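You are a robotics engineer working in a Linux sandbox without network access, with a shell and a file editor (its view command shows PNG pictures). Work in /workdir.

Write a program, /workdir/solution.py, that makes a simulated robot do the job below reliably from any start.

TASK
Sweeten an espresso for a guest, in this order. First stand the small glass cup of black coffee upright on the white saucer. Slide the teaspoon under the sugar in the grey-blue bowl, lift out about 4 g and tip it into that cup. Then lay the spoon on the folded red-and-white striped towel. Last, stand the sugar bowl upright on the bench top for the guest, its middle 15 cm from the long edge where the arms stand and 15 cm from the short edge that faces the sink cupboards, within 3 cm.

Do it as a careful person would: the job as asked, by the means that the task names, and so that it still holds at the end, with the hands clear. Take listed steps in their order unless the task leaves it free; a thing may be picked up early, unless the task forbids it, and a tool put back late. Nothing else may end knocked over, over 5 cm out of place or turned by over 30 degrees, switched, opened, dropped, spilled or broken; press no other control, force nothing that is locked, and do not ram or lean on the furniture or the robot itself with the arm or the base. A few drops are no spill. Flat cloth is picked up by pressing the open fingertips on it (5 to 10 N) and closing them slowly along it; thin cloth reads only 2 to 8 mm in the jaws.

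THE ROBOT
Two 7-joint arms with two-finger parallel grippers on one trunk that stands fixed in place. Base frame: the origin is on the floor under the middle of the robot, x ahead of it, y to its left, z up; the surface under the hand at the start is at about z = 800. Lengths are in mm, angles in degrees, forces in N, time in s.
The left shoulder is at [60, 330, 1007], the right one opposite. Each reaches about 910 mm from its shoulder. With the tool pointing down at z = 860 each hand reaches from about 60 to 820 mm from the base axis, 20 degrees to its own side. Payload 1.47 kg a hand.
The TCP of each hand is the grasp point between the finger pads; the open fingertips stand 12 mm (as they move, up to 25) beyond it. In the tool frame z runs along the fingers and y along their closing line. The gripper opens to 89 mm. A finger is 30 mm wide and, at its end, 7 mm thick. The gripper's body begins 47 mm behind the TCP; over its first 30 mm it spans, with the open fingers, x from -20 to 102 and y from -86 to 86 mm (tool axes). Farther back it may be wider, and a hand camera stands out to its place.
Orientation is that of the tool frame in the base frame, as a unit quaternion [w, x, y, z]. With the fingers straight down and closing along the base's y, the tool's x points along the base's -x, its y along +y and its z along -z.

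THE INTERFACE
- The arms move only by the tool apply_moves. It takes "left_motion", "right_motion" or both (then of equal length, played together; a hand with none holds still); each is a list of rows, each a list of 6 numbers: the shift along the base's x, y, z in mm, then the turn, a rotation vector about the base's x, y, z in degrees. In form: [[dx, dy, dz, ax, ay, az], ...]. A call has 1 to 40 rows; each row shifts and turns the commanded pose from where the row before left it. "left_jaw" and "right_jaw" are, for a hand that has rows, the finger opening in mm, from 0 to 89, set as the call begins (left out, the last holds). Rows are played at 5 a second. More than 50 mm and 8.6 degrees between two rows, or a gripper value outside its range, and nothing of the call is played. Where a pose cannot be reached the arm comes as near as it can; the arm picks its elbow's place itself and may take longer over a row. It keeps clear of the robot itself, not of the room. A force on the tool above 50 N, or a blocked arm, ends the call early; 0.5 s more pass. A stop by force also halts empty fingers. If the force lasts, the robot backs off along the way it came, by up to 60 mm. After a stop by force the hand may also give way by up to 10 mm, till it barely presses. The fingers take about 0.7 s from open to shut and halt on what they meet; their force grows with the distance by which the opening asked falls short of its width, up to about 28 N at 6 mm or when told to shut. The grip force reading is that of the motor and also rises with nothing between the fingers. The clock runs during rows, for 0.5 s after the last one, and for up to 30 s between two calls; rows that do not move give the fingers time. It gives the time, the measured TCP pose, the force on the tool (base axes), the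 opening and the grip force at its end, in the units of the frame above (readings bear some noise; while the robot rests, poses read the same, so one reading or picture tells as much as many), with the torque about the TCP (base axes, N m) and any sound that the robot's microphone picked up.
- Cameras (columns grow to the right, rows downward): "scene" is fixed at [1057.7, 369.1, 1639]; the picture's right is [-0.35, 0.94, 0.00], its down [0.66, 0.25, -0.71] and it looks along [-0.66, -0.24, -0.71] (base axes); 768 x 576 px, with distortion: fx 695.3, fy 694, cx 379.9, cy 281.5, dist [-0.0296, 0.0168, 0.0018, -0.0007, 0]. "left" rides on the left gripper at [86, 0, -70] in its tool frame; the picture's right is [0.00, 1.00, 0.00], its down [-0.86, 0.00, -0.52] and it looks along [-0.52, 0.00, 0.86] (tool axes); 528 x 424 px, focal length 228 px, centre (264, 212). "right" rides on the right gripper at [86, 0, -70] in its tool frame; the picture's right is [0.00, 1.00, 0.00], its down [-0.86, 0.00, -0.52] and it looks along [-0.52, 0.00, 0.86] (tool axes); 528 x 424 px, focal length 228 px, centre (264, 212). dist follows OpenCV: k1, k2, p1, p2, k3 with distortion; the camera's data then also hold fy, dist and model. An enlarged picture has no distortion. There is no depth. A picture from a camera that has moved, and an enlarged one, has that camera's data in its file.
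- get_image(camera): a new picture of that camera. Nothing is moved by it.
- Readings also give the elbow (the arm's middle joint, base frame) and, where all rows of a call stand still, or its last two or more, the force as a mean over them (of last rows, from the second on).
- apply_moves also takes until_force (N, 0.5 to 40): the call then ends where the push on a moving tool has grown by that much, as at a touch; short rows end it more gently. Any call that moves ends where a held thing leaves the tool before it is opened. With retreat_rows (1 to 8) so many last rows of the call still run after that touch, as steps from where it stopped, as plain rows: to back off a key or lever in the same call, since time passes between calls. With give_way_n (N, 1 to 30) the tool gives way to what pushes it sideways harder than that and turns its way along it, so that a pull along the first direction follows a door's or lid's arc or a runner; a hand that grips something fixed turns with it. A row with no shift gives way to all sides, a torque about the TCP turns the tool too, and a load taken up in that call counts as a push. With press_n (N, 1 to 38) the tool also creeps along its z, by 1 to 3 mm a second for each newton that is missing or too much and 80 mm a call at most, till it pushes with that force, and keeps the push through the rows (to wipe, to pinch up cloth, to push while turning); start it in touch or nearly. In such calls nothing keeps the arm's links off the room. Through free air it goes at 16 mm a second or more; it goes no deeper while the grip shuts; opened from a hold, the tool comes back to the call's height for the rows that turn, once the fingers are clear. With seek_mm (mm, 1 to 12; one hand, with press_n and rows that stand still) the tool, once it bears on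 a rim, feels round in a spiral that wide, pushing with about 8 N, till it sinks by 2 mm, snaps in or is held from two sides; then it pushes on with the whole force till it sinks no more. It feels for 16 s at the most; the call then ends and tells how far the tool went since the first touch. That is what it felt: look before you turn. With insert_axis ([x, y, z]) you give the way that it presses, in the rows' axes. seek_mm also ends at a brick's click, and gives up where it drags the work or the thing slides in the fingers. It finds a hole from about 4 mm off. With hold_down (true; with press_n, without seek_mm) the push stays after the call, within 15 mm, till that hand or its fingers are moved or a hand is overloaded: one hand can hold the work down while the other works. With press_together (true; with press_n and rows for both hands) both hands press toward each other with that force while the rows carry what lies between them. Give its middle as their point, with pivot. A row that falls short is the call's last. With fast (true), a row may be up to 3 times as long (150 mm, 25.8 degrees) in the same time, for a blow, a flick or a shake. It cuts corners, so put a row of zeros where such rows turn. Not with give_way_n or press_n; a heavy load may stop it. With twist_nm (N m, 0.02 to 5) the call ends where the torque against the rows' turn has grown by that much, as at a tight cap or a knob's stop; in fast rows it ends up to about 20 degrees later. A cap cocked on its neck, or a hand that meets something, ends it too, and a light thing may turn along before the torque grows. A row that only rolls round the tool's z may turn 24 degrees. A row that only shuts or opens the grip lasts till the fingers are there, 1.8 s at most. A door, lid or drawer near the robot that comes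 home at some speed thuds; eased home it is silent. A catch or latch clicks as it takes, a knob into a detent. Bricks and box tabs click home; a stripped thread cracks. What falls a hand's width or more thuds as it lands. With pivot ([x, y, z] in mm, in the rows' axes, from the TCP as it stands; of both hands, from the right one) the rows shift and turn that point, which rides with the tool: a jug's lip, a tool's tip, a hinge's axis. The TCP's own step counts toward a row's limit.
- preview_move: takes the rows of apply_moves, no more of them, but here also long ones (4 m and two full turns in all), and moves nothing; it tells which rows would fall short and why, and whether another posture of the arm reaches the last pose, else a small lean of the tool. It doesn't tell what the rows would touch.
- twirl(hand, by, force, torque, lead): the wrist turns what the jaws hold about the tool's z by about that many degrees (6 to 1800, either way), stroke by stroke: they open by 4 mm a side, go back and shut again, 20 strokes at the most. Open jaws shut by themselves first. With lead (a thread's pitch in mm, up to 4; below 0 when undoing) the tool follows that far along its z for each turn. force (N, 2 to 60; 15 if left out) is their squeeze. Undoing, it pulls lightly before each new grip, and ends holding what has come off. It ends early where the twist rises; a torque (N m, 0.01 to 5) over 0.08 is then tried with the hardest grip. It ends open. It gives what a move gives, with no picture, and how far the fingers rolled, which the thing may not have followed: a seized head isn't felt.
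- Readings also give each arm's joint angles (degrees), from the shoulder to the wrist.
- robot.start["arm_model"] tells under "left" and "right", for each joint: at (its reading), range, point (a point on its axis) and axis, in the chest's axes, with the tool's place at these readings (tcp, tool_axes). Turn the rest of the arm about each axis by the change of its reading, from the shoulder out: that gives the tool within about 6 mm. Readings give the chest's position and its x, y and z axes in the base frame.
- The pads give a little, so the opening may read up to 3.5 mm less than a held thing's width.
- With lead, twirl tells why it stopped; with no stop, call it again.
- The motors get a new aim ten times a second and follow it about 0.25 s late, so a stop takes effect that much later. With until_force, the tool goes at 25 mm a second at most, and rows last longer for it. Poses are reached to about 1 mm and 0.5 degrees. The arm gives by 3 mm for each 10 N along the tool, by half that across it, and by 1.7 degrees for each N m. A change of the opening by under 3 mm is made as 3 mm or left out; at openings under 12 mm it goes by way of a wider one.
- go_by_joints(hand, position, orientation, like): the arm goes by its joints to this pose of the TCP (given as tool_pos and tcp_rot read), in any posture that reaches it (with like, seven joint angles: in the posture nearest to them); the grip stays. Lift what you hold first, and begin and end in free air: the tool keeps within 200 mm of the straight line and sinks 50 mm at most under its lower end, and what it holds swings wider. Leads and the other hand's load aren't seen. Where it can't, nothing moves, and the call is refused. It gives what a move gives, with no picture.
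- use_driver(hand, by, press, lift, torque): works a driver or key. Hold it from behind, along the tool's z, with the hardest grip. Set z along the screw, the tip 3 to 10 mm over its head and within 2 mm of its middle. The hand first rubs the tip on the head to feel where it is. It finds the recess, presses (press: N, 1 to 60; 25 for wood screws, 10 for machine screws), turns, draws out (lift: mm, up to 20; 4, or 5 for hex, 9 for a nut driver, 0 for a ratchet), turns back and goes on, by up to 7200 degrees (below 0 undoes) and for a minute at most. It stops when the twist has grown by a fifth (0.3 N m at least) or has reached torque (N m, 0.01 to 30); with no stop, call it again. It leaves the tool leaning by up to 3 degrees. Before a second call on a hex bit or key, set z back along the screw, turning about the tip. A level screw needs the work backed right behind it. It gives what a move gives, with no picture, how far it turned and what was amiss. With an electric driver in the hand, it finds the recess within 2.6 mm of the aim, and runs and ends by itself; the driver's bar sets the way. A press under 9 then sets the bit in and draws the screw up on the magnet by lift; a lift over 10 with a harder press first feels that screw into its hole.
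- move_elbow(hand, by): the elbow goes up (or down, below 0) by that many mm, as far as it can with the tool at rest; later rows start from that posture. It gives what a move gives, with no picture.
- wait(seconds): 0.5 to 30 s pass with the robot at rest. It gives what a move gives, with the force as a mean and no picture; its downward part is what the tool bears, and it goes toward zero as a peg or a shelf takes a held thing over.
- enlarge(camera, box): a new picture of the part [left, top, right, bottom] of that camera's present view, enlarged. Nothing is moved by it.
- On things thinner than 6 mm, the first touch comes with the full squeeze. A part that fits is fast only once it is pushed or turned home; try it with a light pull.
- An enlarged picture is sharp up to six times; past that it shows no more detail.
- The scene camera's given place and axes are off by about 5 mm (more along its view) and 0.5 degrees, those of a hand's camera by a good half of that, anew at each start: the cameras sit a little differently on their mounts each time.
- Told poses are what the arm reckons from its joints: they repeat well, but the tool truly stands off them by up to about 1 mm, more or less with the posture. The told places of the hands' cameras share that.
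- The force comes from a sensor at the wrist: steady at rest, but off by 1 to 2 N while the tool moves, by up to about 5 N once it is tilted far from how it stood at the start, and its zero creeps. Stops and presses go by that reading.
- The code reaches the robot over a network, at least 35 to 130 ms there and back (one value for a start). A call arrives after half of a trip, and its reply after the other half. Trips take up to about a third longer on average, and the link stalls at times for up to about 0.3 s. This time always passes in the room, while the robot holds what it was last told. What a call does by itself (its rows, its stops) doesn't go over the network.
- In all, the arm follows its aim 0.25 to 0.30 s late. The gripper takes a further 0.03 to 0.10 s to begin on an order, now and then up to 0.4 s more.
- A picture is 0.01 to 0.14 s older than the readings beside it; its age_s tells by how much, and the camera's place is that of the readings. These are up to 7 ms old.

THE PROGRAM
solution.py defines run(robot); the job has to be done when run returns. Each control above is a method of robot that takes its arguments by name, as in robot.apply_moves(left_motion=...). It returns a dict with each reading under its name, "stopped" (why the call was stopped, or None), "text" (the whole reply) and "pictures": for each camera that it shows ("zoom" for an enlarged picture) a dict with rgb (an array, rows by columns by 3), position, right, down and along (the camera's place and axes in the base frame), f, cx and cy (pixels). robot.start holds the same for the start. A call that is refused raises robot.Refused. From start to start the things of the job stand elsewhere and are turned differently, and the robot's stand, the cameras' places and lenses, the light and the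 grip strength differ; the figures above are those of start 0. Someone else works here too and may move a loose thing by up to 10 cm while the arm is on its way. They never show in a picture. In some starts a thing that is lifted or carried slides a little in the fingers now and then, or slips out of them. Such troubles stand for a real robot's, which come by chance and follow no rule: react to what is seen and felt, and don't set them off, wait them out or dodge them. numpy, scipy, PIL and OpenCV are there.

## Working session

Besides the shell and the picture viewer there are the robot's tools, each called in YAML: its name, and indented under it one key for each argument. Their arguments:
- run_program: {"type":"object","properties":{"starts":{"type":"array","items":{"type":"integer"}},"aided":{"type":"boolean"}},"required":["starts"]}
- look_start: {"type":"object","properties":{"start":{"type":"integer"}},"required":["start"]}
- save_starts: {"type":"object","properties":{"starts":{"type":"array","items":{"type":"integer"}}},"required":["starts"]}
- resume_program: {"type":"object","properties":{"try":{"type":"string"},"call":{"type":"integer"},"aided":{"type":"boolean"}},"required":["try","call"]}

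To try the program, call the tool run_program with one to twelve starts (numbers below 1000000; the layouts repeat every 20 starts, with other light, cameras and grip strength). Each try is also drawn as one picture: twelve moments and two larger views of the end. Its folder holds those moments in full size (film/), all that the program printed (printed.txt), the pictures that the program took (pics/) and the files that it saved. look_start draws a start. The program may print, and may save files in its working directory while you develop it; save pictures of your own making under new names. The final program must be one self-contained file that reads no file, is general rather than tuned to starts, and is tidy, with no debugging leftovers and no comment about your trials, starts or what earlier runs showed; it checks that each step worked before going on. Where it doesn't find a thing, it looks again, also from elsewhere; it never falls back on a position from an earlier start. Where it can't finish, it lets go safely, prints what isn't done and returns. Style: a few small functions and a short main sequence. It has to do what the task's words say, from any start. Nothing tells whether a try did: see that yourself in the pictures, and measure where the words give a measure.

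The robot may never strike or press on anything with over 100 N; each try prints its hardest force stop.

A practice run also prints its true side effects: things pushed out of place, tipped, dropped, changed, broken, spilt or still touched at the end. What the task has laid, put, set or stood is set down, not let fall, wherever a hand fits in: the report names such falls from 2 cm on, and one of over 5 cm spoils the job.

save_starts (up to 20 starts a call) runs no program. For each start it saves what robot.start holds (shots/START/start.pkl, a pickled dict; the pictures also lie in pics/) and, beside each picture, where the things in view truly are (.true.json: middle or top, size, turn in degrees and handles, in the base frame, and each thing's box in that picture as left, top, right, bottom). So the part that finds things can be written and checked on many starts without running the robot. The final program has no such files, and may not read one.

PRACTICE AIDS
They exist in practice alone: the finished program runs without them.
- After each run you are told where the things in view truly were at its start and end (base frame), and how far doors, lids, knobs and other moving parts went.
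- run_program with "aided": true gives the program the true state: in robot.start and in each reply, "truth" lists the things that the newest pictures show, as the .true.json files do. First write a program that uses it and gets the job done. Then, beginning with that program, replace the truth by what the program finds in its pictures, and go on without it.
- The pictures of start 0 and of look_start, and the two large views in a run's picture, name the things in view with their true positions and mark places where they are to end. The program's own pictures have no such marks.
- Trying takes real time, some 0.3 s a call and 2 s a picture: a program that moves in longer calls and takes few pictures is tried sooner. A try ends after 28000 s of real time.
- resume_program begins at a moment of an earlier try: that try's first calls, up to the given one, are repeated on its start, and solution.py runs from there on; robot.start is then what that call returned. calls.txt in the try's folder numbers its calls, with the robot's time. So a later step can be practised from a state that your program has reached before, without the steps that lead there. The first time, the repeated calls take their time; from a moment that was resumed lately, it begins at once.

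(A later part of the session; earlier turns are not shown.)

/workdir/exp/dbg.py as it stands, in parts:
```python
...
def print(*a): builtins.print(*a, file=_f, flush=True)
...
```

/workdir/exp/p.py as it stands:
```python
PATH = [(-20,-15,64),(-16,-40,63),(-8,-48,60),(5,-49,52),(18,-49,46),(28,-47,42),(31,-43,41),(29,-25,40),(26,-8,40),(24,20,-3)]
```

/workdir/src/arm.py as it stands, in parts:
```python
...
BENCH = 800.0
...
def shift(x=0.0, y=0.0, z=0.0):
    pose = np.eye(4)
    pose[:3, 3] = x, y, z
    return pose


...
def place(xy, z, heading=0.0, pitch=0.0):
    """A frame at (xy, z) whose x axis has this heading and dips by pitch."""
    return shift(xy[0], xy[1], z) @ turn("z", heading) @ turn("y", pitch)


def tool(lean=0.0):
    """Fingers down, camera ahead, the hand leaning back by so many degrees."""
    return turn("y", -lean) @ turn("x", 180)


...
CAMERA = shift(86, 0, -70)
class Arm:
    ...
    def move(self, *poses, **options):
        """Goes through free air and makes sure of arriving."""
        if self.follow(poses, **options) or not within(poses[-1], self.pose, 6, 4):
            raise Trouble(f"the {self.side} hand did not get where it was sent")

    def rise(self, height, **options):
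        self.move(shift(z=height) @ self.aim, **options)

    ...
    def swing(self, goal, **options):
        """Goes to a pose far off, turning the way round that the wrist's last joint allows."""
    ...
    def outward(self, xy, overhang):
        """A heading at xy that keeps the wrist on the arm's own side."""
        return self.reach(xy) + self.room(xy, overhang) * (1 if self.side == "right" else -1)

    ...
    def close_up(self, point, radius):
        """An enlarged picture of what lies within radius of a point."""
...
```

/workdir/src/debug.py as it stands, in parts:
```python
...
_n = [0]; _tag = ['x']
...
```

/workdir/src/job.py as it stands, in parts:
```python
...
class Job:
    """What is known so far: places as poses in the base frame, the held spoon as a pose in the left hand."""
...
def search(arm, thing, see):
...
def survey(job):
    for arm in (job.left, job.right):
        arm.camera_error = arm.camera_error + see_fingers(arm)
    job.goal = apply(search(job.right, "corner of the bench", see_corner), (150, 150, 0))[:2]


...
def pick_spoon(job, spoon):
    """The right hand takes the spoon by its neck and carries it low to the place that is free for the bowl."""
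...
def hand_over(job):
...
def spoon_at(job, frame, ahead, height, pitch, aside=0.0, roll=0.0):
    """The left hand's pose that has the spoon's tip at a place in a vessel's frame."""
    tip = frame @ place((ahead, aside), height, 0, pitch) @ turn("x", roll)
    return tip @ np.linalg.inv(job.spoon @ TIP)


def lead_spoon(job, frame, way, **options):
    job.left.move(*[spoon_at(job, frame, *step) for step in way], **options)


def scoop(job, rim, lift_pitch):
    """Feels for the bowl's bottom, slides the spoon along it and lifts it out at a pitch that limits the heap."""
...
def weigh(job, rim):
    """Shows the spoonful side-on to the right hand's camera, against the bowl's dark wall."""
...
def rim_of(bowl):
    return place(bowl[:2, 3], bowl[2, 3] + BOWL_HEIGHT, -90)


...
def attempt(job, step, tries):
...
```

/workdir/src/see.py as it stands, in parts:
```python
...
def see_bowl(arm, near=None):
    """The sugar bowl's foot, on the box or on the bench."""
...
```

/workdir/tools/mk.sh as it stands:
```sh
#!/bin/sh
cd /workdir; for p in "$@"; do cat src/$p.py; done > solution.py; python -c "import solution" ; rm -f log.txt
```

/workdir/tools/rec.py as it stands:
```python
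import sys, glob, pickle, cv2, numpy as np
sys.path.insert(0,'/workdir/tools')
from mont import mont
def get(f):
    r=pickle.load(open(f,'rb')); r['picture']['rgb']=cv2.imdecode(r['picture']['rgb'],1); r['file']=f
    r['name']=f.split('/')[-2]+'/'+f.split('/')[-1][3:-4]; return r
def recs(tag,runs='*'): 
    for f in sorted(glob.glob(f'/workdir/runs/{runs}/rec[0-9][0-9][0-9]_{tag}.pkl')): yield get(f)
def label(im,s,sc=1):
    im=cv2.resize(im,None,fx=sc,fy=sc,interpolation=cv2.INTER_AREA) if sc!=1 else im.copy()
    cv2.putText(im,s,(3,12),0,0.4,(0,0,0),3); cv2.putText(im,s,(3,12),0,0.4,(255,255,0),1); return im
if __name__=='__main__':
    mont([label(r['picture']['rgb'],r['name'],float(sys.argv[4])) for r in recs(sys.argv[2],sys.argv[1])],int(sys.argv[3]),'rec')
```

```bash
cd /workdir; cat src/fit.py; cat src/debug.py; cat src/benchpour.py; cat tools/count.py; cat tools/v.py
```

```text
# ---------------------------------------------------------------- fitting outlines to pictures

def axes(picture):
    return np.array([picture["right"], picture["down"], picture["along"]])


def project(picture, points):
    """Pixel places, as column + 1j * row, of points in the base frame."""
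    ray = (points - picture["position"]) @ axes(picture).T
    return (ray[..., 0] + 1j * ray[..., 1]) * picture["f"] / np.maximum(ray[..., 2], 1) + picture["cx"] + 1j * picture["cy"]


def on_plane(picture, mask, z):
    """Where the marked pixels lie, if they are at this height."""
    rays = np.c_[columns + 0.5 - picture["cx"], rows + 0.5 - picture["cy"], np.full(len(rows), picture["f"])] @ axes(picture)
    return (picture["position"] + rays * (z - picture["position"][2]) / rays[:, 2:])[:, :2]


def sample(image, pixels):
    """The image's values at these pixels, zero outside it."""
    padded = np.pad(image, 1)
    return padded[np.clip(pixels.imag + 1, 0, image.shape[0] + 1).astype(int),
                  np.clip(pixels.real + 1, 0, image.shape[1] + 1).astype(int)]


def smooth(image, sigma):
    return cv2.GaussianBlur(np.float32(image), (0, 0), sigma)


def edge_field(picture, sigma, faint):
    """For each pixel the doubled direction of the edge there, of length 1 where it is clear."""
    image = smooth(np.log(picture["rgb"] + 25.0), 0.7)
    across, down = cv2.Sobel(image, -1, 1, 0), cv2.Sobel(image, -1, 0, 1)
    xx, yy, xy = (smooth(product.sum(2), sigma) for product in (across ** 2, down ** 2, across * down))
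    power = xx + yy
    crest = cv2.dilate(power, np.ones((int(2 * sigma) * 2 + 1,) * 2))
    return (yy - xx - 2j * xy) / (np.sqrt(power * crest) + 6 * np.percentile(power, 25) + faint)


def line(*points):
    """The straight pieces between successive points."""
    points = np.array(points, float)
    return np.stack([points[:-1], points[1:]], 1)


def edge(start, end, count):
    return line(*np.linspace(start, end, count + 1))


def mirrored(points):
    return np.r_[points, points * (1, -1, 1)]


def ring(radius, height, count=28):
    return line(*[(*radius * unit(angle), height) for angle in np.linspace(0, 360, count + 1)])


def posed(frame, steps, points):
    """The points under each step (x, y, z, heading, pitch, roll) from a frame."""
    spins = frame[:3, :3] @ Rotation.from_euler("ZYX", steps[:, 3:], degrees=True).as_matrix()
    return points @ spins.transpose(0, 2, 1) + apply(frame, steps[:, :3])[:, None]


def grid(x=0, y=0, z=0, heading=0, pitch=0, roll=0):
    return np.stack(np.meshgrid(x, y, z, heading, pitch, roll), -1).reshape(-1, 6).astype(float)


def span(half, step):
    return np.arange(-half, half + step / 2, step)


NEARBY = grid(span(24, 1.5), span(24, 1.5))


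def rate(picture, field, outlines, marks, frame, steps):
    """For every step, from 0 to 1: how well all outlines lie on edges and all marks on their shades."""
    scores = []
    for some in np.array_split(steps, len(steps) // 4000 + 1):
        score = 1.0
        for outline in outlines:
            ends = project(picture, posed(frame, some, outline.reshape(-1, 3)))
            along = np.conj(ends[:, 1::2] - ends[:, ::2]) ** 2
            match = sample(field, (ends[:, 1::2] + ends[:, ::2]) / 2) * along / (np.abs(along) + 1e-9)
            score = score * np.maximum(match.real.mean(1), 0.01) ** (1 / len(outlines))
        for shade, points in marks:
            score = score * sample(shade, project(picture, posed(frame, some, points.reshape(-1, 3)))).mean(1)
        scores.append(score)
    return np.concatenate(scores)


def fit(picture, outlines, frame, steps, least, marks=(), faint=0.01):
    """Refines a grid of steps from a frame to the pose where the outlines fit best; None if it rates under least."""
    spread = np.array([values[1] - values[0] if len(values) > 2 else 0 for values in map(np.unique, steps.T)])
    pixels = picture["f"] / np.linalg.norm(frame[:3, 3] - picture["position"])
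    chance = np.random.default_rng(0)
    for sigma in np.geomspace(max(1.2, 0.4 * pixels * spread[:2].max()), 1.0, 5):
        scores = rate(picture, edge_field(picture, sigma, faint), outlines, marks, frame, steps)
        best = steps[np.argsort(-scores)[:60]]
        spread = spread * 0.55
        steps = np.r_[best, np.repeat(best, 25, 0) + chance.normal(size=(25 * len(best), 6)) * spread]
    x, y, z, heading, pitch, roll = best[0]
    log('   fit', round(scores.max(), 2), 'of', least, best[0])
    return frame @ place((x, y), z, heading, pitch) @ turn("x", roll) if scores.max() > least else None


def scan(picture, outlines, spacing, least, marks, faint=0.01, **others):
    """Fits outlines anywhere on the bench in a picture, from a grid so many mm apart."""
    height = picture["position"][2] - BENCH
    frame = place(picture["position"] + picture["along"] * height, BENCH)
    steps = grid(span(1.2 * height, spacing), span(1.2 * height, spacing), **others)
    inside = sample(np.ones(picture["rgb"].shape[:2], bool), project(picture, apply(frame, steps[:, :3])))
    return fit(picture, outlines, frame, steps[inside], least, marks, faint)

import pickle as _pk
np.set_printoptions(precision=1, suppress=True, linewidth=200)
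_f = open('log.txt', 'w')
def log(*a): print(*a, file=_f, flush=True)
ALL = {}
def T(rd):
    t = rd.get('truth')
    if t is not None:
        t = t['things'] if isinstance(t, dict) else t
        ALL.update({x['name']: x for x in t})
    return ALL
_play = Arm.play
def _logged(a, rows, jaw=None, **o):
    s = _play(a, rows, jaw, **o); p = a.pose
    log('  ', a.readings['t'], a.side[0], p[:3, 3].round(0), 'h', round(heading_of(p)), 'F', a.read('force'), 'w', a.read('width'), np.round(a.read('joint angles')).astype(int), 'ez', round(a.read('elbow')[2]), s and s[:80] or '')
    return s
Arm.play = _logged
_gbj = Arm.go_by_joints
def _g(a, *x): log('BY JOINTS from', np.round(a.read('joint angles')).astype(int)); _gbj(a, *x)
Arm.go_by_joints = _g
_n = [0]; _tag = ['x']
def record(arm, tag, picture, **extra):
    p = dict(picture); p['rgb'] = cv2.imencode('.png', p['rgb'])[1]
    _n[0] += 1; log('   rec', _n[0], tag)
    _pk.dump(dict(tag=tag, side=arm.side, picture=p, pose=arm.pose, width=arm.read('width'), holding=arm.load, truth=dict(ALL), t=arm.readings['t'], calibrated=True, **extra), open(f'rec{_n[0]:03d}_{tag}.pkl', 'wb'))
class _Spy:
    def __init__(s, r): s._r = r
    def __getattr__(s, k):
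        v = getattr(s._r, k)
        if k not in ('get_image', 'enlarge'): return v
        def f(**o):
            r = v(**o); T(r); return r
        return f
_init = Arm.__init__
def _i(a, robot, *x): T(robot.start); _init(a, _Spy(robot), *x)
Arm.__init__ = _i
_pic, _close = Arm.picture, Arm.close_up
def _p(a):
    p = _pic(a); record(a, _tag[0], p, args=_tag[1:]); return p
def _c(a, *x):
    p = _close(a, *x); record(a, _tag[0] + 'Z', p, args=_tag[1:]); return p
Arm.picture, Arm.close_up = _p, _c
def _true(k):
    t = ALL.get({'cup': 'small glass cup', 'bowl': 'sugar bowl', 'spoon': 'teaspoon', 'towel': 'folded tea towel', 'corner': 'sugar box'}.get(k, k))
    if t: return np.array(t['centre'][:2]) - (13 * unit(t['yaw']) if k == 'cup' else (120, 380) if k == 'corner' else 0)
def _wrap(k):
    f = globals()['see_' + k]
    def g(arm, *x):
        _tag[:] = [k, *x]; r = f(arm, *x)
        if k in ('held_spoon', 'heap'):
            if r[0] is None: log('SEE', k, None)
            else:
                d = SCOOP_GRIP @ np.linalg.inv(arm.pose) @ r[0] if k != 'heap' else np.linalg.inv(x[0]) @ r[0]
                log('SEE', k, apply(d, HANDLE_END if k != 'heap' else SCOOP_MIDDLE) - (HANDLE_END if k != 'heap' else SCOOP_MIDDLE), Rotation.from_matrix(d[:3, :3]).as_euler('ZYX', degrees=True), round(float(r[1]), 2),
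                    apply(np.linalg.inv(r[0]), ALL['teaspoon']['centre']) - (0, 0, 6) if ALL else '')
        elif k == 'fingers' or r is None: log('SEE', k, r)
        else: log('SEE', k, r[:3, 3], round(bearing(r[:2, 0])), 'err', r[:2, 3] - _true(k) if _true(k) is not None else '')
        return r
    globals()['see_' + k] = g
for _k in ('fingers', 'corner', 'cup', 'saucer', 'bowl', 'spoon', 'towel', 'held_spoon', 'heap'): _wrap(_k)

def run(robot):
    job = Job(robot); L, R = job.left, job.right
    survey(job); job.bowl = search(R, "sugar bowl", see_bowl)
    pick_spoon(job, search(R, "spoon", see_spoon)); hand_over(job)
    rng = np.random.default_rng(int(L.readings['t'] * 10))
    for k in range(4):
        L.swing(spoon_at(job, rim_of(job.bowl), -20, 60, 35), speed=100, spin=25)
        job.bowl = see_bowl(L, job.bowl); rim = rim_of(job.bowl)
        eye = shift(-192, 0, 73) @ place(rim[:2, 3], rim[2, 3], 180) @ tool(-12) @ np.linalg.inv(CAMERA)
        if k == 0: R.swing(shift(0, -170, 80) @ eye, jaw=89)
        R.move(eye)
        p = rng.uniform(36, 42) if k == 0 else rng.uniform(33, 41)
        scoop(job, rim, p); g = weigh(job, rim); print('pitch %.1f' % p, 'gauge', g, 'area', g and (g - 2.6) / .0125)
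        lead_spoon(job, rim, [(20, 5, 10), (20, 35, 0)], speed=30, spin=15)
        o = np.array([720 - 105 * k, 185.]); h = L.outward(o, 344)
        to = lambda x, y, z, p: spoon_at(job, place(o + (x, y), BENCH, h), 0, z, p)
        L.move(to(0, -60, 150, 0), speed=80, spin=15); L.move(to(12, -60, 70, 25), to(12, -60, 32, 36), speed=80, spin=20)
        L.move(to(12, 60, 32, 48), to(-12, 60, 32, 50), to(-12, -60, 32, 62), to(-12, -20, 32, 80), speed=60, spin=15)
        L.rise(130)
        L.swing(place(o - (135, 0), 1120, 0) @ tool(22) @ np.linalg.inv(CAMERA))
        _tag[:] = ['count', o]
        for y in (-50, 50): L.close_up(np.r_[o + (0, y), BENCH], 66)
        L.swing(to(0, -60, 190, 20))
import sys, cv2, numpy as np
def count(f):
    im=cv2.imread(f).astype(np.float32); g=im[...,0]
    bg=cv2.medianBlur(im[...,0].astype(np.uint8),91).astype(np.float32)
    m=((g/bg>1.15)).astype(np.uint8)
    red=cv2.dilate((im[...,2]>1.9*im[...,1]).astype(np.uint8),np.ones((91,91))); m[red>0]=0
    m=cv2.morphologyEx(m,cv2.MORPH_CLOSE,np.ones((2,2)))
    n,l,st,c=cv2.connectedComponentsWithStats(m); a=st[1:,4]; a=a[(a>12)&(a<6000)]
    one=np.median(a); return len(a),one,np.maximum(np.round(a/one),1).sum(), round(a.sum()/one)
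if __name__=='__main__':
    for f in sys.argv[1:]: print(f,count(f))
import sys,time; sys.path.insert(0,'/workdir/tools')
from rec import *
exec(''.join(open(f'/workdir/src/{p}.py').read() for p in('arm','fit','see')))
np.set_printoptions(precision=2,suppress=True,linewidth=200)
def tcup(r): t=r['truth']['small glass cup']; return place(np.array(t['centre'][:2])-13*unit(t['yaw']),t['foot_top_z'][0],t['yaw'])
def tsaucer(r): return place(r['truth']['saucer']['centre'],800)
def tbowl(r): t=r['truth']['sugar bowl']; return place(t['centre'],t['foot_top_z'][0])
def tspoon(r): t=r['truth']['teaspoon']; return place(t['centre'],800 if t['foot_top_z'][0]<808 else 816,t['yaw'])
def ttowel(r): t=r['truth']['folded tea towel']; return place(t['centre'],800,t['yaw'])
def draw(im,p,outline,pose,col=(0,255,0)):
    e=project(p,apply(pose,outline.reshape(-1,3)))-.5-.5j
    for a,b in zip(e[::2],e[1::2]): cv2.line(im,(int(a.real*8),int(a.imag*8)),(int(b.real*8),int(b.imag*8)),col,1,cv2.LINE_AA,3)
    return im
import os,pickle
log=lambda *a:None
class A:
    def __init__(s,r): s.r=r; s.pose=r['pose']; s.side=r['side']
    def picture(s): return s.r['picture']
    def close_up(s,*a): return s.r['picture']
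_raw=recs
def offsets(run):
    f=f'/workdir/runs/{run}/off.pkl'
    if not os.path.exists(f):
        off={}
        for tag in('corner','saucer'):
            for r in _raw(tag,run):
                if r['side'] not in off and r['width']>88: off[r['side']]=np.zeros(3) if r.get('calibrated') else see_fingers(A(r))
        pickle.dump(off,open(f,'wb'))
    return pickle.load(open(f,'rb'))
def recs(tag,runs='*'):
    for r in _raw(tag,runs):
        o=offsets(r['name'].split('/')[0]).get(r['side'])
        if r.get('calibrated'): yield r
        elif o is not None:
            r['picture']['position']=np.array(r['picture']['position'])-r['pose'][:3,:3]@o; yield r
def rep(name,rows):
    A=np.array([x[1:] for x in rows]); print(name,len(rows),'err',np.percentile(A[:,0],[50,90,100]),'score',np.percentile(A[:,1],[0,10,50]), A[:,2:].size and np.percentile(np.abs(A[:,2:]),[50,90,100],axis=0).T.round(2).tolist())
    for x in sorted(rows,key=lambda x:-x[1])[:3]+sorted(rows,key=lambda x:x[2])[:3]: print('   ',x[0],np.array(x[1:]))
def err(a,b): return np.linalg.norm(a[:2,3]-b[:2,3])
```

run_program:
  starts: [147,187]

```text
start 147: the program crashed; ended at 38 s after 22 calls; force stops 0; side effects: none; picture: runs/026_start147/film.png
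truly, at the start (base frame, mm): small glass cup middle [700.0, 472.0, 838.0], turned -160.0 degrees; saucer middle [433.0, 385.0, 810.0], turned 20.0 degrees; teaspoon middle [412.0, -246.0, 807.0], turned 156.0 degrees; sugar bowl middle [450.0, -50.0, 883.0], turned -90.0 degrees; folded tea towel middle [647.0, -90.0, 808.0], turned 5.0 degrees; coffee bench front top [470.0, 520.0, 800.0], turned -90.0 degrees; sugar box middle [450.0, -50.0, 827.0], turned -90.0 degrees; cup size dial middle [682.0, 745.0, 1063.0], turned to -50.0 degrees (shut -50.0, open 50.0); steam machine brew button middle [688.0, 747.0, 1031.0], slid to -0.0 (shut 0.0, open 2.0); folding cup shelf middle [651.0, 828.0, 945.0], turned to 92.0 degrees (shut 0.0, open 92.0)
truly, at the end (base frame, mm): small glass cup middle [700.0, 472.0, 838.0], turned -160.0 degrees; saucer middle [433.0, 385.0, 810.0], turned 20.0 degrees; teaspoon middle [440.0, -260.0, 807.0], turned 154.0 degrees; sugar bowl middle [450.0, -50.0, 883.0], turned -90.0 degrees; folded tea towel middle [647.0, -90.0, 808.0], turned 5.0 degrees; coffee bench front top [470.0, 520.0, 800.0], turned -90.0 degrees; sugar box middle [450.0, -50.0, 827.0], turned -90.0 degrees; decaf coffee capsule middle [824.0, -116.0, 818.0], turned 55.0 degrees; cup size dial middle [682.0, 745.0, 1063.0], turned to -50.0 degrees (shut -50.0, open 50.0); steel waste bowl middle [870.0, -320.0, 835.0], turned -90.0 degrees; steam machine brew button middle [688.0, 747.0, 1031.0], slid to -0.0 (shut 0.0, open 2.0); vanilla coffee capsule middle [872.0, -169.0, 818.0], turned 105.0 degrees; decaf coffee capsule middle [873.0, -118.0, 818.0], turned -180.0 degrees; folding cup shelf middle [651.0, 828.0, 945.0], turned to 92.0 degrees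 (shut 0.0, open 92.0); dark coffee capsule middle [833.0, -21.0, 818.0], turned -38.0 degrees; wooden capsule tray middle [875.0, -95.0, 809.0], turned -93.0 degrees
truly, parts that move: cup size dial turns from -50 (shut) to 50 (open) degrees: -50 at the start, -50 to -50 on the way, -50 at the end; steam machine brew button slides from 0 (shut) to 2 (open) mm: -0 at the start, -0 to -0 on the way, -0 at the end; folding cup shelf turns from 0 (shut) to 92 (open) degrees: 92 at the start, 92 to 92 on the way, 92 at the end
Traceback (most recent call last):
  File "solution.py", line 988, in run
    pick_spoon(job, search(R, "spoon", see_spoon)); hand_over(job)
    ~~~~~~~~~~^^^^^^^^^^^^^^^^^^^^^^^^^^^^^^^^^^^^
  File "solution.py", line 709, in pick_spoon
    arm.move(carry @ arm.aim, speed=100)
    ~~~~~~~~^^^^^^^^^^^^^^^^^^^^^^^^^^^^
  File "solution.py", line 139, in move
    if self.follow(poses, **options) or not within(poses[-1], self.pose, 6, 4):
       ~~~~~~~~~~~^^^^^^^^^^^^^^^^^^
  File "solution.py", line 134, in follow
    self.make_sure()
    ~~~~~~~~~~~~~~^^
  File "solution.py", line 109, in make_sure
    raise Trouble(f"the {load} slipped out of the {self.side} hand")
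<run_path>.Trouble: the spoon slipped out of the right hand

start 187: the program crashed; ended at 42 s after 23 calls; force stops 0; side effects: none; picture: runs/026_start187/film.png
truly, at the start (base frame, mm): small glass cup middle [700.0, 472.0, 838.0], turned -160.0 degrees; saucer middle [433.0, 385.0, 810.0], turned 20.0 degrees; teaspoon middle [412.0, -246.0, 807.0], turned 156.0 degrees; sugar bowl middle [450.0, -50.0, 883.0], turned -90.0 degrees; folded tea towel middle [647.0, -90.0, 808.0], turned 5.0 degrees; coffee bench front top [470.0, 520.0, 800.0], turned -90.0 degrees; sugar box middle [450.0, -50.0, 827.0], turned -90.0 degrees; cup size dial middle [682.0, 745.0, 1063.0], turned to -50.0 degrees (shut -50.0, open 50.0); folding cup shelf middle [651.0, 828.0, 945.0], turned to 92.0 degrees (shut 0.0, open 92.0); steam machine capsule lid middle [727.0, 807.0, 1105.0], turned to -0.0 degrees (shut 0.0, open 100.0)
truly, at the end (base frame, mm): small glass cup middle [700.0, 472.0, 838.0], turned -160.0 degrees; saucer middle [433.0, 385.0, 810.0], turned 20.0 degrees; teaspoon middle [477.0, -277.0, 807.0], turned 21.0 degrees; sugar bowl middle [450.0, -50.0, 883.0], turned -90.0 degrees; folded tea towel middle [647.0, -90.0, 808.0], turned 5.0 degrees; coffee bench front top [470.0, 520.0, 800.0], turned -90.0 degrees; sugar box middle [450.0, -50.0, 827.0], turned -90.0 degrees; decaf coffee capsule middle [824.0, -116.0, 818.0], turned 55.0 degrees; used dark coffee capsule middle [867.0, -301.0, 817.0], turned -90.0 degrees; cup size dial middle [682.0, 745.0, 1063.0], turned to -50.0 degrees (shut -50.0, open 50.0); steel waste bowl middle [870.0, -320.0, 835.0], turned -90.0 degrees; used mild coffee capsule middle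 [874.0, -340.0, 817.0], turned -20.0 degrees; vanilla coffee capsule middle [872.0, -169.0, 818.0], turned 105.0 degrees; folding cup shelf middle [651.0, 828.0, 945.0], turned to 92.0 degrees (shut 0.0, open 92.0); decaf coffee capsule middle [873.0, -118.0, 818.0], turned -180.0 degrees; wooden capsule tray middle [875.0, -95.0, 809.0], turned -93.0 degrees
truly, parts that move: cup size dial turns from -50 (shut) to 50 (open) degrees: -50 at the start, -50 to -50 on the way, -50 at the end; folding cup shelf turns from 0 (shut) to 92 (open) degrees: 92 at the start, 92 to 92 on the way, 92 at the end; steam machine capsule lid turns from 0 (shut) to 100 (open) degrees: -0 at the start, -0 to -0 on the way, -0 at the end
Traceback (most recent call last):
  File "solution.py", line 988, in run
    pick_spoon(job, search(R, "spoon", see_spoon)); hand_over(job)
                                                    ~~~~~~~~~^^^^^
  File "solution.py", line 724, in hand_over
    right.swing(meeting(job, 22, 0) @ PICK_GRIP)
    ~~~~~~~~~~~^^^^^^^^^^^^^^^^^^^^^^^^^^^^^^^^^
  File "solution.py", line 163, in swing
    self.move(*way, **options)
    ~~~~~~~~~^^^^^^^^^^^^^^^^^
  File "solution.py", line 139, in move
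    if self.follow(poses, **options) or not within(poses[-1], self.pose, 6, 4):
       ~~~~~~~~~~~^^^^^^^^^^^^^^^^^^
  File "solution.py", line 134, in follow
    self.make_sure()
    ~~~~~~~~~~~~~~^^
  File "solution.py", line 109, in make_sure
    raise Trouble(f"the {load} slipped out of the {self.side} hand")
<run_path>.Trouble: the spoon slipped out of the right hand
```

```bash
cd /workdir; for s in 147 187; do grep -v "fit\|rec " runs/026_start$s/log.txt | tail -14; tail -4 runs/026_start$s/calls.txt | cut -c1-400; done; grep -v "fit\|rec " runs/024_start147/log.txt | grep -n "STEP sweeten" ; grep -v "fit\|rec " runs/024_start147/log.txt | sed -n '/STEP sweeten/,+32p'
```

```text
   12.5 r [ 448. -327. 1048.] h 59 F [0.7, -0.1, 0.4] w 88.8 [ 24 -32 -31 135  11  60 -68] ez 1280 
SEE spoon [ 411.6 -245.2  800. ] 157 err 
   23.2 r [ 411. -245.  956.] h 157 F [0.5, -0.4, 0.4] w 22.1 [  47  -24  -30  139  -13   62 -132] ez 1294 
SEE spoon [ 411.9 -245.3  800. ] 157 err 
   27.5 r [ 412. -245.  870.] h 156 F [0.3, -0.2, 0.0] w 22.1 [  47  -15  -34  147  -12   45 -134] ez 1301 
SEE spoon [ 412.4 -245.8  800. ] 156 err 
   29.3 r [ 412. -246.  848.] h 156 F [0.1, 0.1, 0.4] w 22.1 [  48  -11  -35  149  -10   41 -136] ez 1303 
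SEE spoon [ 412.6 -245.6  800. ] 156 err 
   30.3 r [ 413. -245.  848.] h 156 F [0.2, -0.3, 0.2] w 22.1 [  48  -11  -35  148   -9   41 -135] ez 1303 
   33.1 r [ 413. -246.  825.] h 156 F [-0.1, -0.5, 0.8] w 22.1 [  48   -7  -36  149   -7   37 -137] ez 1303 stopped in row 11 (right hand): the force on the tool changed by as much as was 
   33.9 r [ 413. -246.  825.] h 156 F [0.2, -0.4, 0.2] w 22.1 [  48   -7  -36  149   -7   37 -138] ez 1303 
   35.3 r [ 413. -246.  825.] h 156 F [0.1, -0.3, 0.1] w 6.7 [  48   -7  -36  149   -7   37 -138] ez 1303 
   36.3 r [ 412. -245.  848.] h 156 F [0.0, 0.1, -0.2] w 6.7 [  47  -11  -34  148  -10   41 -135] ez 1303 
   37.5 r [ 478. -278.  848.] h 150 F [0.2, 0.0, 0.1] w 0.0 [  46    2  -38  137    2   42 -144] ez 1298 stopped in row 4 (right hand): the held thing left the tool; the commanded pose 
19 33.9 s apply_moves
20 35.3 s apply_moves
21 36.3 s apply_moves
22 37.5 s apply_moves
SEE spoon [ 409.6 -243.3  800. ] 157 err 
   23.3 r [ 409. -243.  955.] h 157 F [0.3, -0.4, -0.2] w 22.0 [  47  -24  -30  139  -13   63 -132] ez 1293 
SEE spoon [ 410.4 -245.5  800. ] 157 err 
   27.5 r [ 411. -246.  870.] h 157 F [0.1, -0.1, -0.2] w 22.0 [  48  -15  -34  147  -12   46 -135] ez 1301 
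SEE spoon [ 410.5 -245.8  800. ] 157 err 
   29.3 r [ 410. -246.  848.] h 157 F [-0.1, -0.2, 0.0] w 22.0 [  48  -12  -35  149  -10   41 -136] ez 1303 
SEE spoon [ 410.9 -245.7  800. ] 156 err 
   30.3 r [ 411. -246.  848.] h 157 F [-0.2, 0.0, -0.1] w 22.0 [  48  -12  -35  149  -10   41 -136] ez 1303 
   33.1 r [ 411. -246.  825.] h 157 F [-0.4, -0.1, 0.6] w 22.0 [  49   -8  -36  150   -8   36 -138] ez 1303 stopped in row 11 (right hand): the force on the tool changed by as much as was 
   33.9 r [ 411. -246.  825.] h 157 F [-0.2, 0.0, 0.3] w 22.0 [  49   -8  -36  150   -8   36 -138] ez 1303 
   35.1 r [ 411. -246.  825.] h 157 F [-0.2, 0.0, 0.1] w 6.8 [  49   -8  -36  150   -8   36 -138] ez 1303 
   36.0 r [ 411. -246.  848.] h 157 F [-0.6, -0.1, -0.5] w 6.8 [  48  -12  -35  149  -10   41 -136] ez 1303 
   37.4 r [ 482. -278.  848.] h 150 F [0.1, 0.1, -0.6] w 6.8 [  46    3  -39  136    2   42 -145] ez 1298 
   42.4 r [ 482. -278.  847.] h 0 F [-0.2, -0.1, -0.1] w 0.0 [ 46   3 -39 136   3  42   5] ez 1298 stopped in row 23 (right hand): the held thing left the tool; the commanded pose
20 35.1 s apply_moves
21 36.0 s apply_moves
22 37.4 s apply_moves
23 42.4 s apply_moves
28:STEP sweeten
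STEP sweeten
   51.0 r [ 451. -168. 1048.] h 63 F [0.8, -0.4, 0.1] w 88.8 [ 31 -26 -15 136  17  51 -56] ez 1292 
SEE bowl [451.8 -49.8 854. ] 0 err [1.8 0.2]
   53.6 r [ 448. -327. 1048.] h 59 F [0.5, 0.0, 0.1] w 88.8 [ 22 -31 -30 135  12  60 -68] ez 1281 
SEE spoon [ 411.3 -245.1  800. ] 156 err [-0.7  0.9]
   65.5 r [ 411. -246.  955.] h 156 F [0.2, -0.1, 0.4] w 22.1 [  45  -23  -28  139  -12   62 -133] ez 1295 
SEE spoon [ 412.  -245.6  800. ] 157 err [-0.   0.4]
   69.8 r [ 412. -246.  870.] h 156 F [0.2, -0.3, 0.3] w 22.1 [  45  -14  -32  147  -10   46 -135] ez 1302 
SEE spoon [ 412.1 -245.6  800. ] 156 err [0.1 0.4]
   71.6 r [ 412. -246.  847.] h 156 F [0.5, -0.2, 0.4] w 22.1 [  46  -11  -32  149   -9   41 -136] ez 1303 
SEE spoon [ 411.7 -245.3  800. ] 156 err [-0.3  0.7]
   72.7 r [ 412. -245.  847.] h 156 F [0.4, 0.0, 0.4] w 22.1 [  46  -11  -32  149   -9   41 -136] ez 1303 
   75.5 r [ 413. -246.  825.] h 156 F [0.3, -0.2, 0.4] w 22.1 [  46   -7  -33  150   -7   36 -138] ez 1303 stopped in row 11 (right hand): the force on the tool changed by as much as was 
   76.3 r [ 413. -246.  825.] h 156 F [0.3, -0.2, 0.3] w 22.1 [  46   -7  -33  150   -7   36 -138] ez 1303 
   77.7 r [ 413. -246.  825.] h 156 F [0.1, -0.2, 0.2] w 6.7 [  46   -7  -33  150   -7   36 -137] ez 1303 
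   78.7 r [ 412. -246.  848.] h 156 F [0.2, -0.2, -0.3] w 6.7 [  45  -11  -32  149   -9   41 -135] ez 1303 
   80.0 r [ 482. -279.  847.] h 150 F [0.0, 0.4, -0.1] w 6.7 [  43    2  -36  136    2   41 -144] ez 1298 
   87.0 r [ 482. -279.  848.] h -65 F [-0.1, -0.1, 0.0] w 6.7 [ 43   2 -36 136   2  42  71] ez 1298 
   88.4 r [ 486. -289.  860.] h -65 F [0.2, 0.3, 0.0] w 6.7 [ 29  14 -37 122  34  68  38] ez 1281 
BY JOINTS from [ 66 -73 -56 132 -45  75 -20]
   91.8 l [ 442. -134. 1028.] h -65 F [0.7, -0.1, 0.3] w 88.8 [120   8 -72 118  38  28 -44] ez 1295 
   93.1 l [ 442. -194.  927.] h -65 F [0.0, 0.0, 0.5] w 24.0 [ 99  28 -49 110  68  26 -61] ez 1249 
   95.0 l [ 461. -232.  872.] h -65 F [0.6, -0.2, 0.3] w 24.0 [ 90  40 -41 100  76  25 -65] ez 1206 
   96.2 l [ 460. -232.  872.] h -65 F [0.0, -0.5, 0.3] w 8.9 [ 90  40 -41 100  76  26 -65] ez 1206 
   97.4 r [ 487. -289.  860.] h -65 F [-0.1, 0.0, 0.2] w 24.0 [ 29  14 -37 122  34  68  38] ez 1281 
   99.0 r [ 494. -406.  996.] h -65 F [-0.1, 0.1, 0.2] w 24.0 [ 18  12 -43 101  25  93  36] ez 1286 
SEE held_spoon [-1.2 -1.5  0. ] [ 0.  -1.4 -2.3] 0.23 [ 1.   1.9 -0.6]
   101.0 l [ 460. -232.  942.] h -65 F [0.8, -0.3, 0.5] w 8.9 [ 95  34 -48 100  65  30 -55] ez 1229 
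   105.0 l [ 453.   79. 1044.] h -91 F [0.5, 0.0, 0.2] w 8.9 [ 88 -26 -57 125   3  54 -63] ez 1283 
SEE bowl [447.7 -48.3 854. ] 0 err [-2.3  1.7]
   113.0 r [ 354. -220. 1014.] h -180 F [0.4, 0.0, -0.1] w 88.8 [  64  -50  -30  146  -32   73 -130] ez 1230 
   114.6 r [354. -48. 934.] h 180 F [0.1, 0.3, 0.1] w 88.8 [  77  -17  -28  140  -23   49 -116] ez 1301 
   117.2 l [450.  27. 989.] h -92 F [0.3, -0.2, 0.3] w 8.9 [ 90   5 -54 110   4  66 -58] ez 1296 
```

View /workdir/runs/026_start187/film.png

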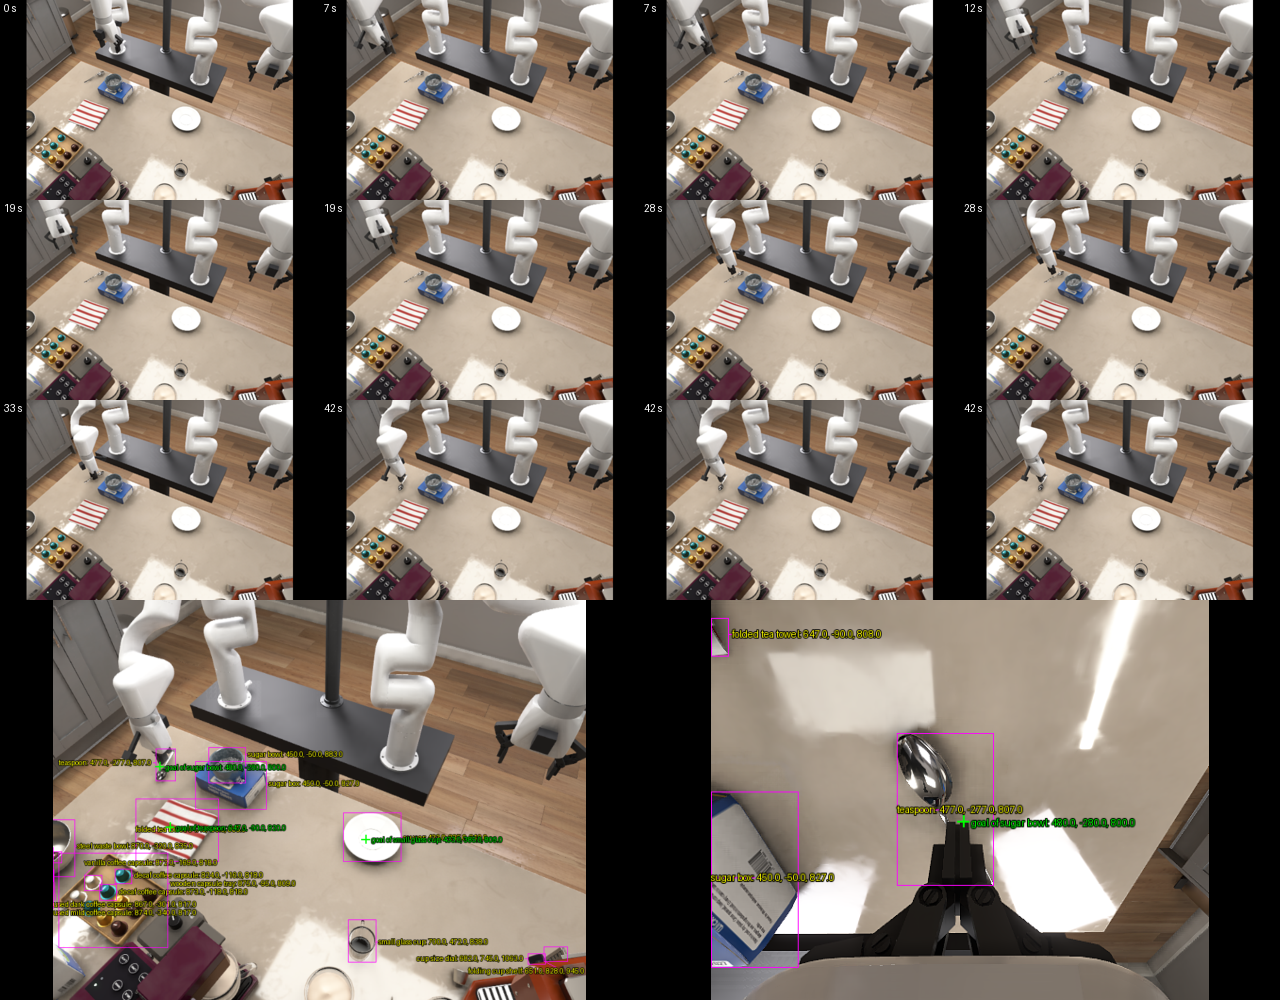

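```bash
cd /workdir; cat > src/benchpour.py <<'EOF'

_k = [0]
def calib(job):
    L, R = job.left, job.right
    job.bowl = search(R, "sugar bowl", see_bowl)
    pick_spoon(job, search(R, "spoon", see_spoon)); hand_over(job)
    rng = np.random.default_rng(int(L.readings['t'] * 10)); first = True
    while _k[0] < 4:
        k = _k[0]
        L.swing(spoon_at(job, rim_of(job.bowl), -20, 60, 35), speed=100, spin=25)
        job.bowl = see_bowl(L, job.bowl); rim = rim_of(job.bowl)
        eye = shift(-192, 0, 73) @ place(rim[:2, 3], rim[2, 3], 180) @ tool(-12) @ np.linalg.inv(CAMERA)
        if first: R.swing(shift(0, -170, 80) @ eye, jaw=89)
        first = False
        R.move(eye)
        p = rng.uniform(36, 42) if k == 0 else rng.uniform(33, 41)
        scoop(job, rim, p); g = weigh(job, rim); print('pitch %.1f' % p, 'gauge', g, 'area', g and (g - 2.6) / .0125, 'rec', _n[0])
        lead_spoon(job, rim, [(20, 5, 10), (20, 35, 0)], speed=30, spin=15)
        o = np.array([720 - 105 * k, 185.]); h = L.outward(o, 344)
        to = lambda x, y, z, p: spoon_at(job, place(o + (x, y), BENCH, h), 0, z, p)
        _k[0] += 1
        L.move(to(0, -60, 150, 0), speed=80, spin=15); L.move(to(12, -60, 70, 25), to(12, -60, 32, 36), speed=80, spin=20)
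        L.move(to(12, 60, 32, 48), to(-12, 60, 32, 50), to(-12, -60, 32, 62), to(-12, -20, 32, 80), speed=60, spin=15)
        L.rise(130)
        L.swing(place(o - (135, 0), 1120, 0) @ tool(22) @ np.linalg.inv(CAMERA))
        _tag[:] = ['count', o]
        for y in (-50, 50): L.close_up(np.r_[o + (0, y), BENCH], 66)
        L.swing(to(0, -60, 190, 20))

def run(robot):
    job = Job(robot); survey(job); attempt(job, calib, 6)
EOF
tools/mk.sh arm fit see debug job benchpour
```

```text
(no output)
```

run_program:
  starts: [147,187]
  aided: true

```text
start 147: the program crashed; ended at 463 s after 257 calls; force stops 0; side effects: spilled 3 ml or g; something was spilt; picture: runs/027_start147/film.png
truly, at the start (base frame, mm): small glass cup middle [700.0, 472.0, 838.0], turned -160.0 degrees; saucer middle [433.0, 385.0, 810.0], turned 20.0 degrees; teaspoon middle [412.0, -246.0, 807.0], turned 156.0 degrees; sugar bowl middle [450.0, -50.0, 883.0], turned -90.0 degrees; folded tea towel middle [647.0, -90.0, 808.0], turned 5.0 degrees; coffee bench front top [470.0, 520.0, 800.0], turned -90.0 degrees; sugar box middle [450.0, -50.0, 827.0], turned -90.0 degrees; cup size dial middle [682.0, 745.0, 1063.0], turned to -50.0 degrees (shut -50.0, open 50.0); steam machine brew button middle [688.0, 747.0, 1031.0], slid to -0.0 (shut 0.0, open 2.0); folding cup shelf middle [651.0, 828.0, 945.0], turned to 92.0 degrees (shut 0.0, open 92.0)
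truly, at the end (base frame, mm): small glass cup middle [700.0, 472.0, 838.0], turned -160.0 degrees; saucer middle [433.0, 385.0, 810.0], turned 20.0 degrees; teaspoon middle [649.0, 239.0, 807.0], turned -20.0 degrees; sugar bowl middle [450.0, -50.0, 883.0], turned -90.0 degrees; folded tea towel middle [647.0, -90.0, 808.0], turned 5.0 degrees; coffee bench front top [470.0, 520.0, 800.0], turned -90.0 degrees; cup size dial middle [682.0, 745.0, 1063.0], turned to -50.0 degrees (shut -50.0, open 50.0); steam machine brew button middle [688.0, 747.0, 1031.0], slid to -0.0 (shut 0.0, open 2.0); sugar box middle [450.0, -50.0, 827.0], turned -90.0 degrees; used vanilla coffee capsule middle [667.0, 687.0, 814.0], turned -86.0 degrees; double-wall glass mug middle [857.0, 463.0, 852.0], turned -6.0 degrees
truly, parts that move: cup size dial turns from -50 (shut) to 50 (open) degrees: -50 at the start, -50 to -50 on the way, -50 at the end; steam machine brew button slides from 0 (shut) to 2 (open) mm: -0 at the start, -0 to -0 on the way, -0 at the end; folding cup shelf turns from 0 (shut) to 92 (open) degrees: 92 at the start, 92 to 92 on the way, 92 at the end; froth dial turns from -60 (shut) to 60 (open) degrees: 60 at the start, 60 to 60 on the way, 60 at the end; latte machine capsule lid turns from 0 (shut) to 85 (open) degrees: -0 at the start, -0 to -0 on the way, -0 at the end; espresso button slides from 0 (shut) to 2 (open) mm: -0 at the start, -0 to -0 on the way, -0 at the end; long coffee button slides from 0 (shut) to 2 (open) mm: -0 at the start, -0 to -0 on the way, -0 at the end; latte button slides from 0 (shut) to 2 (open) mm: -0 at the start, -0 to -0 on the way, -0 at the end
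The spoon slipped out of the left hand.
The spoon sits askew in the left hand.
The spoon sits askew in the left hand.
The spoon sits askew in the left hand.
The spoon sits askew in the left hand.
pitch 39.2 gauge 3.8531250000000004 area 100.25000000000001 rec 54
The spoon slipped out of the left hand.
Traceback (most recent call last):
  File "solution.py", line 1014, in run
    job = Job(robot); survey(job); attempt(job, calib, 6)
                                   ~~~~~~~^^^^^^^^^^^^^^^
  File "solution.py", line 960, in attempt
    raise Trouble("every attempt failed")
<run_path>.Trouble: every attempt failed

start 187: the program crashed; ended at 345 s after 168 calls; force stops 0; side effects: spilled 3 ml or g; something was spilt; picture: runs/027_start187/film.png
truly, at the start (base frame, mm): small glass cup middle [700.0, 472.0, 838.0], turned -160.0 degrees; saucer middle [433.0, 385.0, 810.0], turned 20.0 degrees; teaspoon middle [412.0, -246.0, 807.0], turned 156.0 degrees; sugar bowl middle [450.0, -50.0, 883.0], turned -90.0 degrees; folded tea towel middle [647.0, -90.0, 808.0], turned 5.0 degrees; coffee bench front top [470.0, 520.0, 800.0], turned -90.0 degrees; sugar box middle [450.0, -50.0, 827.0], turned -90.0 degrees; cup size dial middle [682.0, 745.0, 1063.0], turned to -50.0 degrees (shut -50.0, open 50.0); folding cup shelf middle [651.0, 828.0, 945.0], turned to 92.0 degrees (shut 0.0, open 92.0); steam machine capsule lid middle [727.0, 807.0, 1105.0], turned to -0.0 degrees (shut 0.0, open 100.0)
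truly, at the end (base frame, mm): small glass cup middle [700.0, 472.0, 838.0], turned -160.0 degrees; saucer middle [433.0, 385.0, 810.0], turned 20.0 degrees; teaspoon middle [647.0, 286.0, 807.0], turned -23.0 degrees; sugar bowl middle [450.0, -50.0, 883.0], turned -90.0 degrees; folded tea towel middle [647.0, -90.0, 808.0], turned 5.0 degrees; coffee bench front top [470.0, 520.0, 800.0], turned -90.0 degrees; cup size dial middle [682.0, 745.0, 1063.0], turned to -50.0 degrees (shut -50.0, open 50.0); sugar box middle [450.0, -50.0, 827.0], turned -90.0 degrees; used vanilla coffee capsule middle [667.0, 687.0, 814.0], turned -86.0 degrees; double-wall glass mug middle [857.0, 463.0, 852.0], turned -6.0 degrees
truly, parts that move: cup size dial turns from -50 (shut) to 50 (open) degrees: -50 at the start, -50 to -50 on the way, -50 at the end; folding cup shelf turns from 0 (shut) to 92 (open) degrees: 92 at the start, 92 to 92 on the way, 92 at the end; steam machine capsule lid turns from 0 (shut) to 100 (open) degrees: -0 at the start, -0 to -0 on the way, -0 at the end; froth dial turns from -60 (shut) to 60 (open) degrees: 60 at the start, 60 to 60 on the way, 60 at the end; latte machine capsule lid turns from 0 (shut) to 85 (open) degrees: -0 at the start, -0 to -0 on the way, -0 at the end; espresso button slides from 0 (shut) to 2 (open) mm: -0 at the start, -0 to -0 on the way, -0 at the end; long coffee button slides from 0 (shut) to 2 (open) mm: -0 at the start, -0 to -0 on the way, -0 at the end; latte button slides from 0 (shut) to 2 (open) mm: -0 at the start, -0 to -0 on the way, -0 at the end
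The spoon slipped out of the right hand.
The spoon slipped out of the right hand.
pitch 38.5 gauge 4.5171875 area 153.375 rec 32
The spoon slipped out of the left hand.
The spoon was lost from sight.
The spoon was lost from sight.
The spoon was lost from sight.
Traceback (most recent call last):
  File "solution.py", line 1014, in run
    job = Job(robot); survey(job); attempt(job, calib, 6)
                                   ~~~~~~~^^^^^^^^^^^^^^^
  File "solution.py", line 960, in attempt
    raise Trouble("every attempt failed")
<run_path>.Trouble: every attempt failed
```

```bash
cd /workdir; for s in 147 187; do echo == $s; grep -v "fit" runs/027_start$s/log.txt | grep -B3 -A1 "TROUBLE" | cut -c1-190; done
```

```text
== 147
   rec 11 held_spoonZ
SEE held_spoon [-0.9 -1.4  0. ] [-0.  -2.1 -2.8] 0.23 [ 1.4  1.5 -0.1]
   61.8 l [ 461. -231.  942.] h -65 F [0.5, -0.3, 0.5] w 0.0 [ 95  35 -49  99  64  32 -54] ez 1228 stopped in row 6 (left hand): the held thing left the tool; the commanded pose i
TROUBLE the spoon slipped out of the left hand
   63.0 l [ 462. -231.  943.] h -65 F [0.8, 0.0, 0.2] w 7.9 [ 95  35 -49  99  64  32 -54] ez 1228 
--
   123.9 r [ 495. -406.  996.] h -65 F [-0.1, 0.5, 0.1] w 24.0 [ -4  10 -18 101  22  91  39] ez 1288 
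   rec 19 held_spoonZ
SEE held_spoon [-2.8 -2.4  0. ] [ -0.   -1.4 -17.2] 0.34 [1.9 2.  0.2]
TROUBLE the spoon sits askew in the left hand
   125.3 r [ 496. -406.  996.] h -65 F [-0.1, 0.4, 0.1] w 31.9 [ -4  10 -18 101  22  91  39] ez 1288 
--
   194.9 r [ 496. -406.  996.] h -65 F [0.3, 0.3, 0.2] w 24.0 [-22   9   1 101  19  90  41] ez 1288 
   rec 27 held_spoonZ
SEE held_spoon [-1.7 -1.8 -0. ] [  0.   -1.5 -16. ] 0.33 [1.  1.  1.6]
TROUBLE the spoon sits askew in the left hand
   196.4 r [ 496. -406.  996.] h -65 F [-0.1, 0.1, 0.3] w 31.9 [-22   9   1 101  19  90  41] ez 1288 
--
   264.5 r [ 496. -406.  996.] h -65 F [-0.2, 0.1, -0.2] w 24.0 [-42  10  23 102  16  89  43] ez 1288 
   rec 35 held_spoonZ
SEE held_spoon [-1.3 -2.1  0. ] [  0.   -1.6 -15.7] 0.33 [-0.4  0.4  1.8]
TROUBLE the spoon sits askew in the left hand
   266.0 r [ 496. -406.  996.] h -65 F [0.0, 0.2, 0.3] w 31.9 [-42  10  23 102  16  89  43] ez 1288 
--
   333.3 r [ 496. -405.  996.] h -65 F [0.1, -0.3, 0.3] w 24.0 [-83  24  74 102   0  87  58] ez 1268 
   rec 43 held_spoonZ
SEE held_spoon [-2.2 -1.8 -0. ] [  0.   -1.3 -17.2] 0.33 [0.7 1.6 1. ]
TROUBLE the spoon sits askew in the left hand
   334.8 r [ 496. -405.  995.] h -65 F [0.3, -0.1, 0.4] w 31.9 [-83  24  74 102   0  87  58] ez 1268 
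--
   443.6 l [597. 174. 945.] h -21 F [1.0, 0.0, 0.2] w 8.9 [ 128   -8 -112  129  162   15 -166] ez 1295 
   446.2 l [631. 165. 906.] h -18 F [1.0, 0.0, 0.4] w 8.9 [ 169  -38 -139   82  150  -42 -162] ez 1212 
   448.8 l [648. 278. 926.] h -17 F [0.4, 0.2, 0.6] w 0.0 [ 160  -58 -118   55  134  -73 -171] ez 1141 stopped in row 10 (left hand): the held thing left the tool; the commanded pose 
TROUBLE the spoon slipped out of the left hand
   450.0 l [648. 277. 926.] h -17 F [0.7, 0.5, 0.5] w 7.9 [ 160  -58 -118   55  134  -73 -171] ez 1141 
== 187
   37.8 r [ 412. -246.  825.] h 157 F [-0.2, -0.1, -0.3] w 6.8 [  49   -7  -36  150   -8   36 -138] ez 1303 
   38.8 r [ 411. -246.  848.] h 157 F [-0.3, 0.0, -0.8] w 6.8 [  48  -12  -35  149  -10   41 -135] ez 1303 
   40.4 r [ 481. -276.  848.] h 151 F [-0.1, -0.2, 0.0] w 0.0 [  46    2  -39  136    2   42 -145] ez 1298 stopped in row 4 (right hand): the held thing left the tool; the commanded pose 
TROUBLE the spoon slipped out of the right hand
   41.4 l [ 310.  643. 1112.] h -180 F [-0.1, -0.2, -0.1] w 88.8 [-23 -16 -23 108  -6  87 134] ez 1302 
--
   95.8 r [ 431. -227.  825.] h 150 F [-0.2, -0.4, 0.2] w 6.8 [  51   -2  -36  145   -2   36 -134] ez 1301 
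   96.7 r [ 431. -226.  848.] h 150 F [-0.3, -0.4, -0.1] w 6.8 [  50   -6  -35  144   -5   41 -131] ez 1303 
   98.0 r [ 479. -276.  847.] h 142 F [-0.2, -0.9, -0.3] w 0.0 [  46    2  -39  136    2   42 -137] ez 1298 stopped in row 4 (right hand): the held thing left the tool; the commanded pose 
TROUBLE the spoon slipped out of the right hand
   99.0 l [ 451.  390. 1048.] h -46 F [0.1, -0.3, -0.2] w 88.8 [ 45 -48 -51 135 -18  60 -41] ez 1228 
--
   201.7 l [599. 175. 945.] h -21 F [0.3, -0.3, -0.4] w 8.8 [ 130  -94  -81  140   29  -75 -108] ez 996 
   204.2 l [632. 167. 905.] h -22 F [-0.1, -0.6, -0.4] w 8.8 [ 150  -78  -81   98   78  -76 -133] ez 1076 
   207.5 l [628. 274. 930.] h -23 F [0.2, -0.4, -0.2] w 0.0 [ 147  -71  -84   77   98  -84 -157] ez 1106 stopped in row 13 (left hand): the held thing left the tool; the commanded pose 
TROUBLE the spoon slipped out of the left hand
   208.7 l [628. 274. 930.] h -23 F [0.1, -0.3, -0.3] w 8.0 [ 147  -71  -84   77   98  -84 -157] ez 1106 
--
   rec 40 spoon
   rec 41 spoonZ
SEE spoon None
TROUBLE the spoon was lost from sight
   254.8 l [ 450.  390. 1048.] h -46 F [0.1, -0.5, -0.2] w 88.8 [ 108  -81  -49  112  114  -95 -175] ez 1086 
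--
   rec 49 spoon
   rec 50 spoonZ
SEE spoon None
TROUBLE the spoon was lost from sight
   296.0 l [ 450.  390. 1048.] h -46 F [0.2, -0.3, -0.3] w 88.8 [ 108  -81  -50  112  114  -95 -175] ez 1086 
--
   rec 58 spoon
   rec 59 spoonZ
SEE spoon None
TROUBLE the spoon was lost from sight
   338.2 l [ 450.  390. 1047.] h -46 F [0.0, -0.5, -0.4] w 88.8 [ 108  -81  -50  111  114  -95 -176] ez 1086 
```

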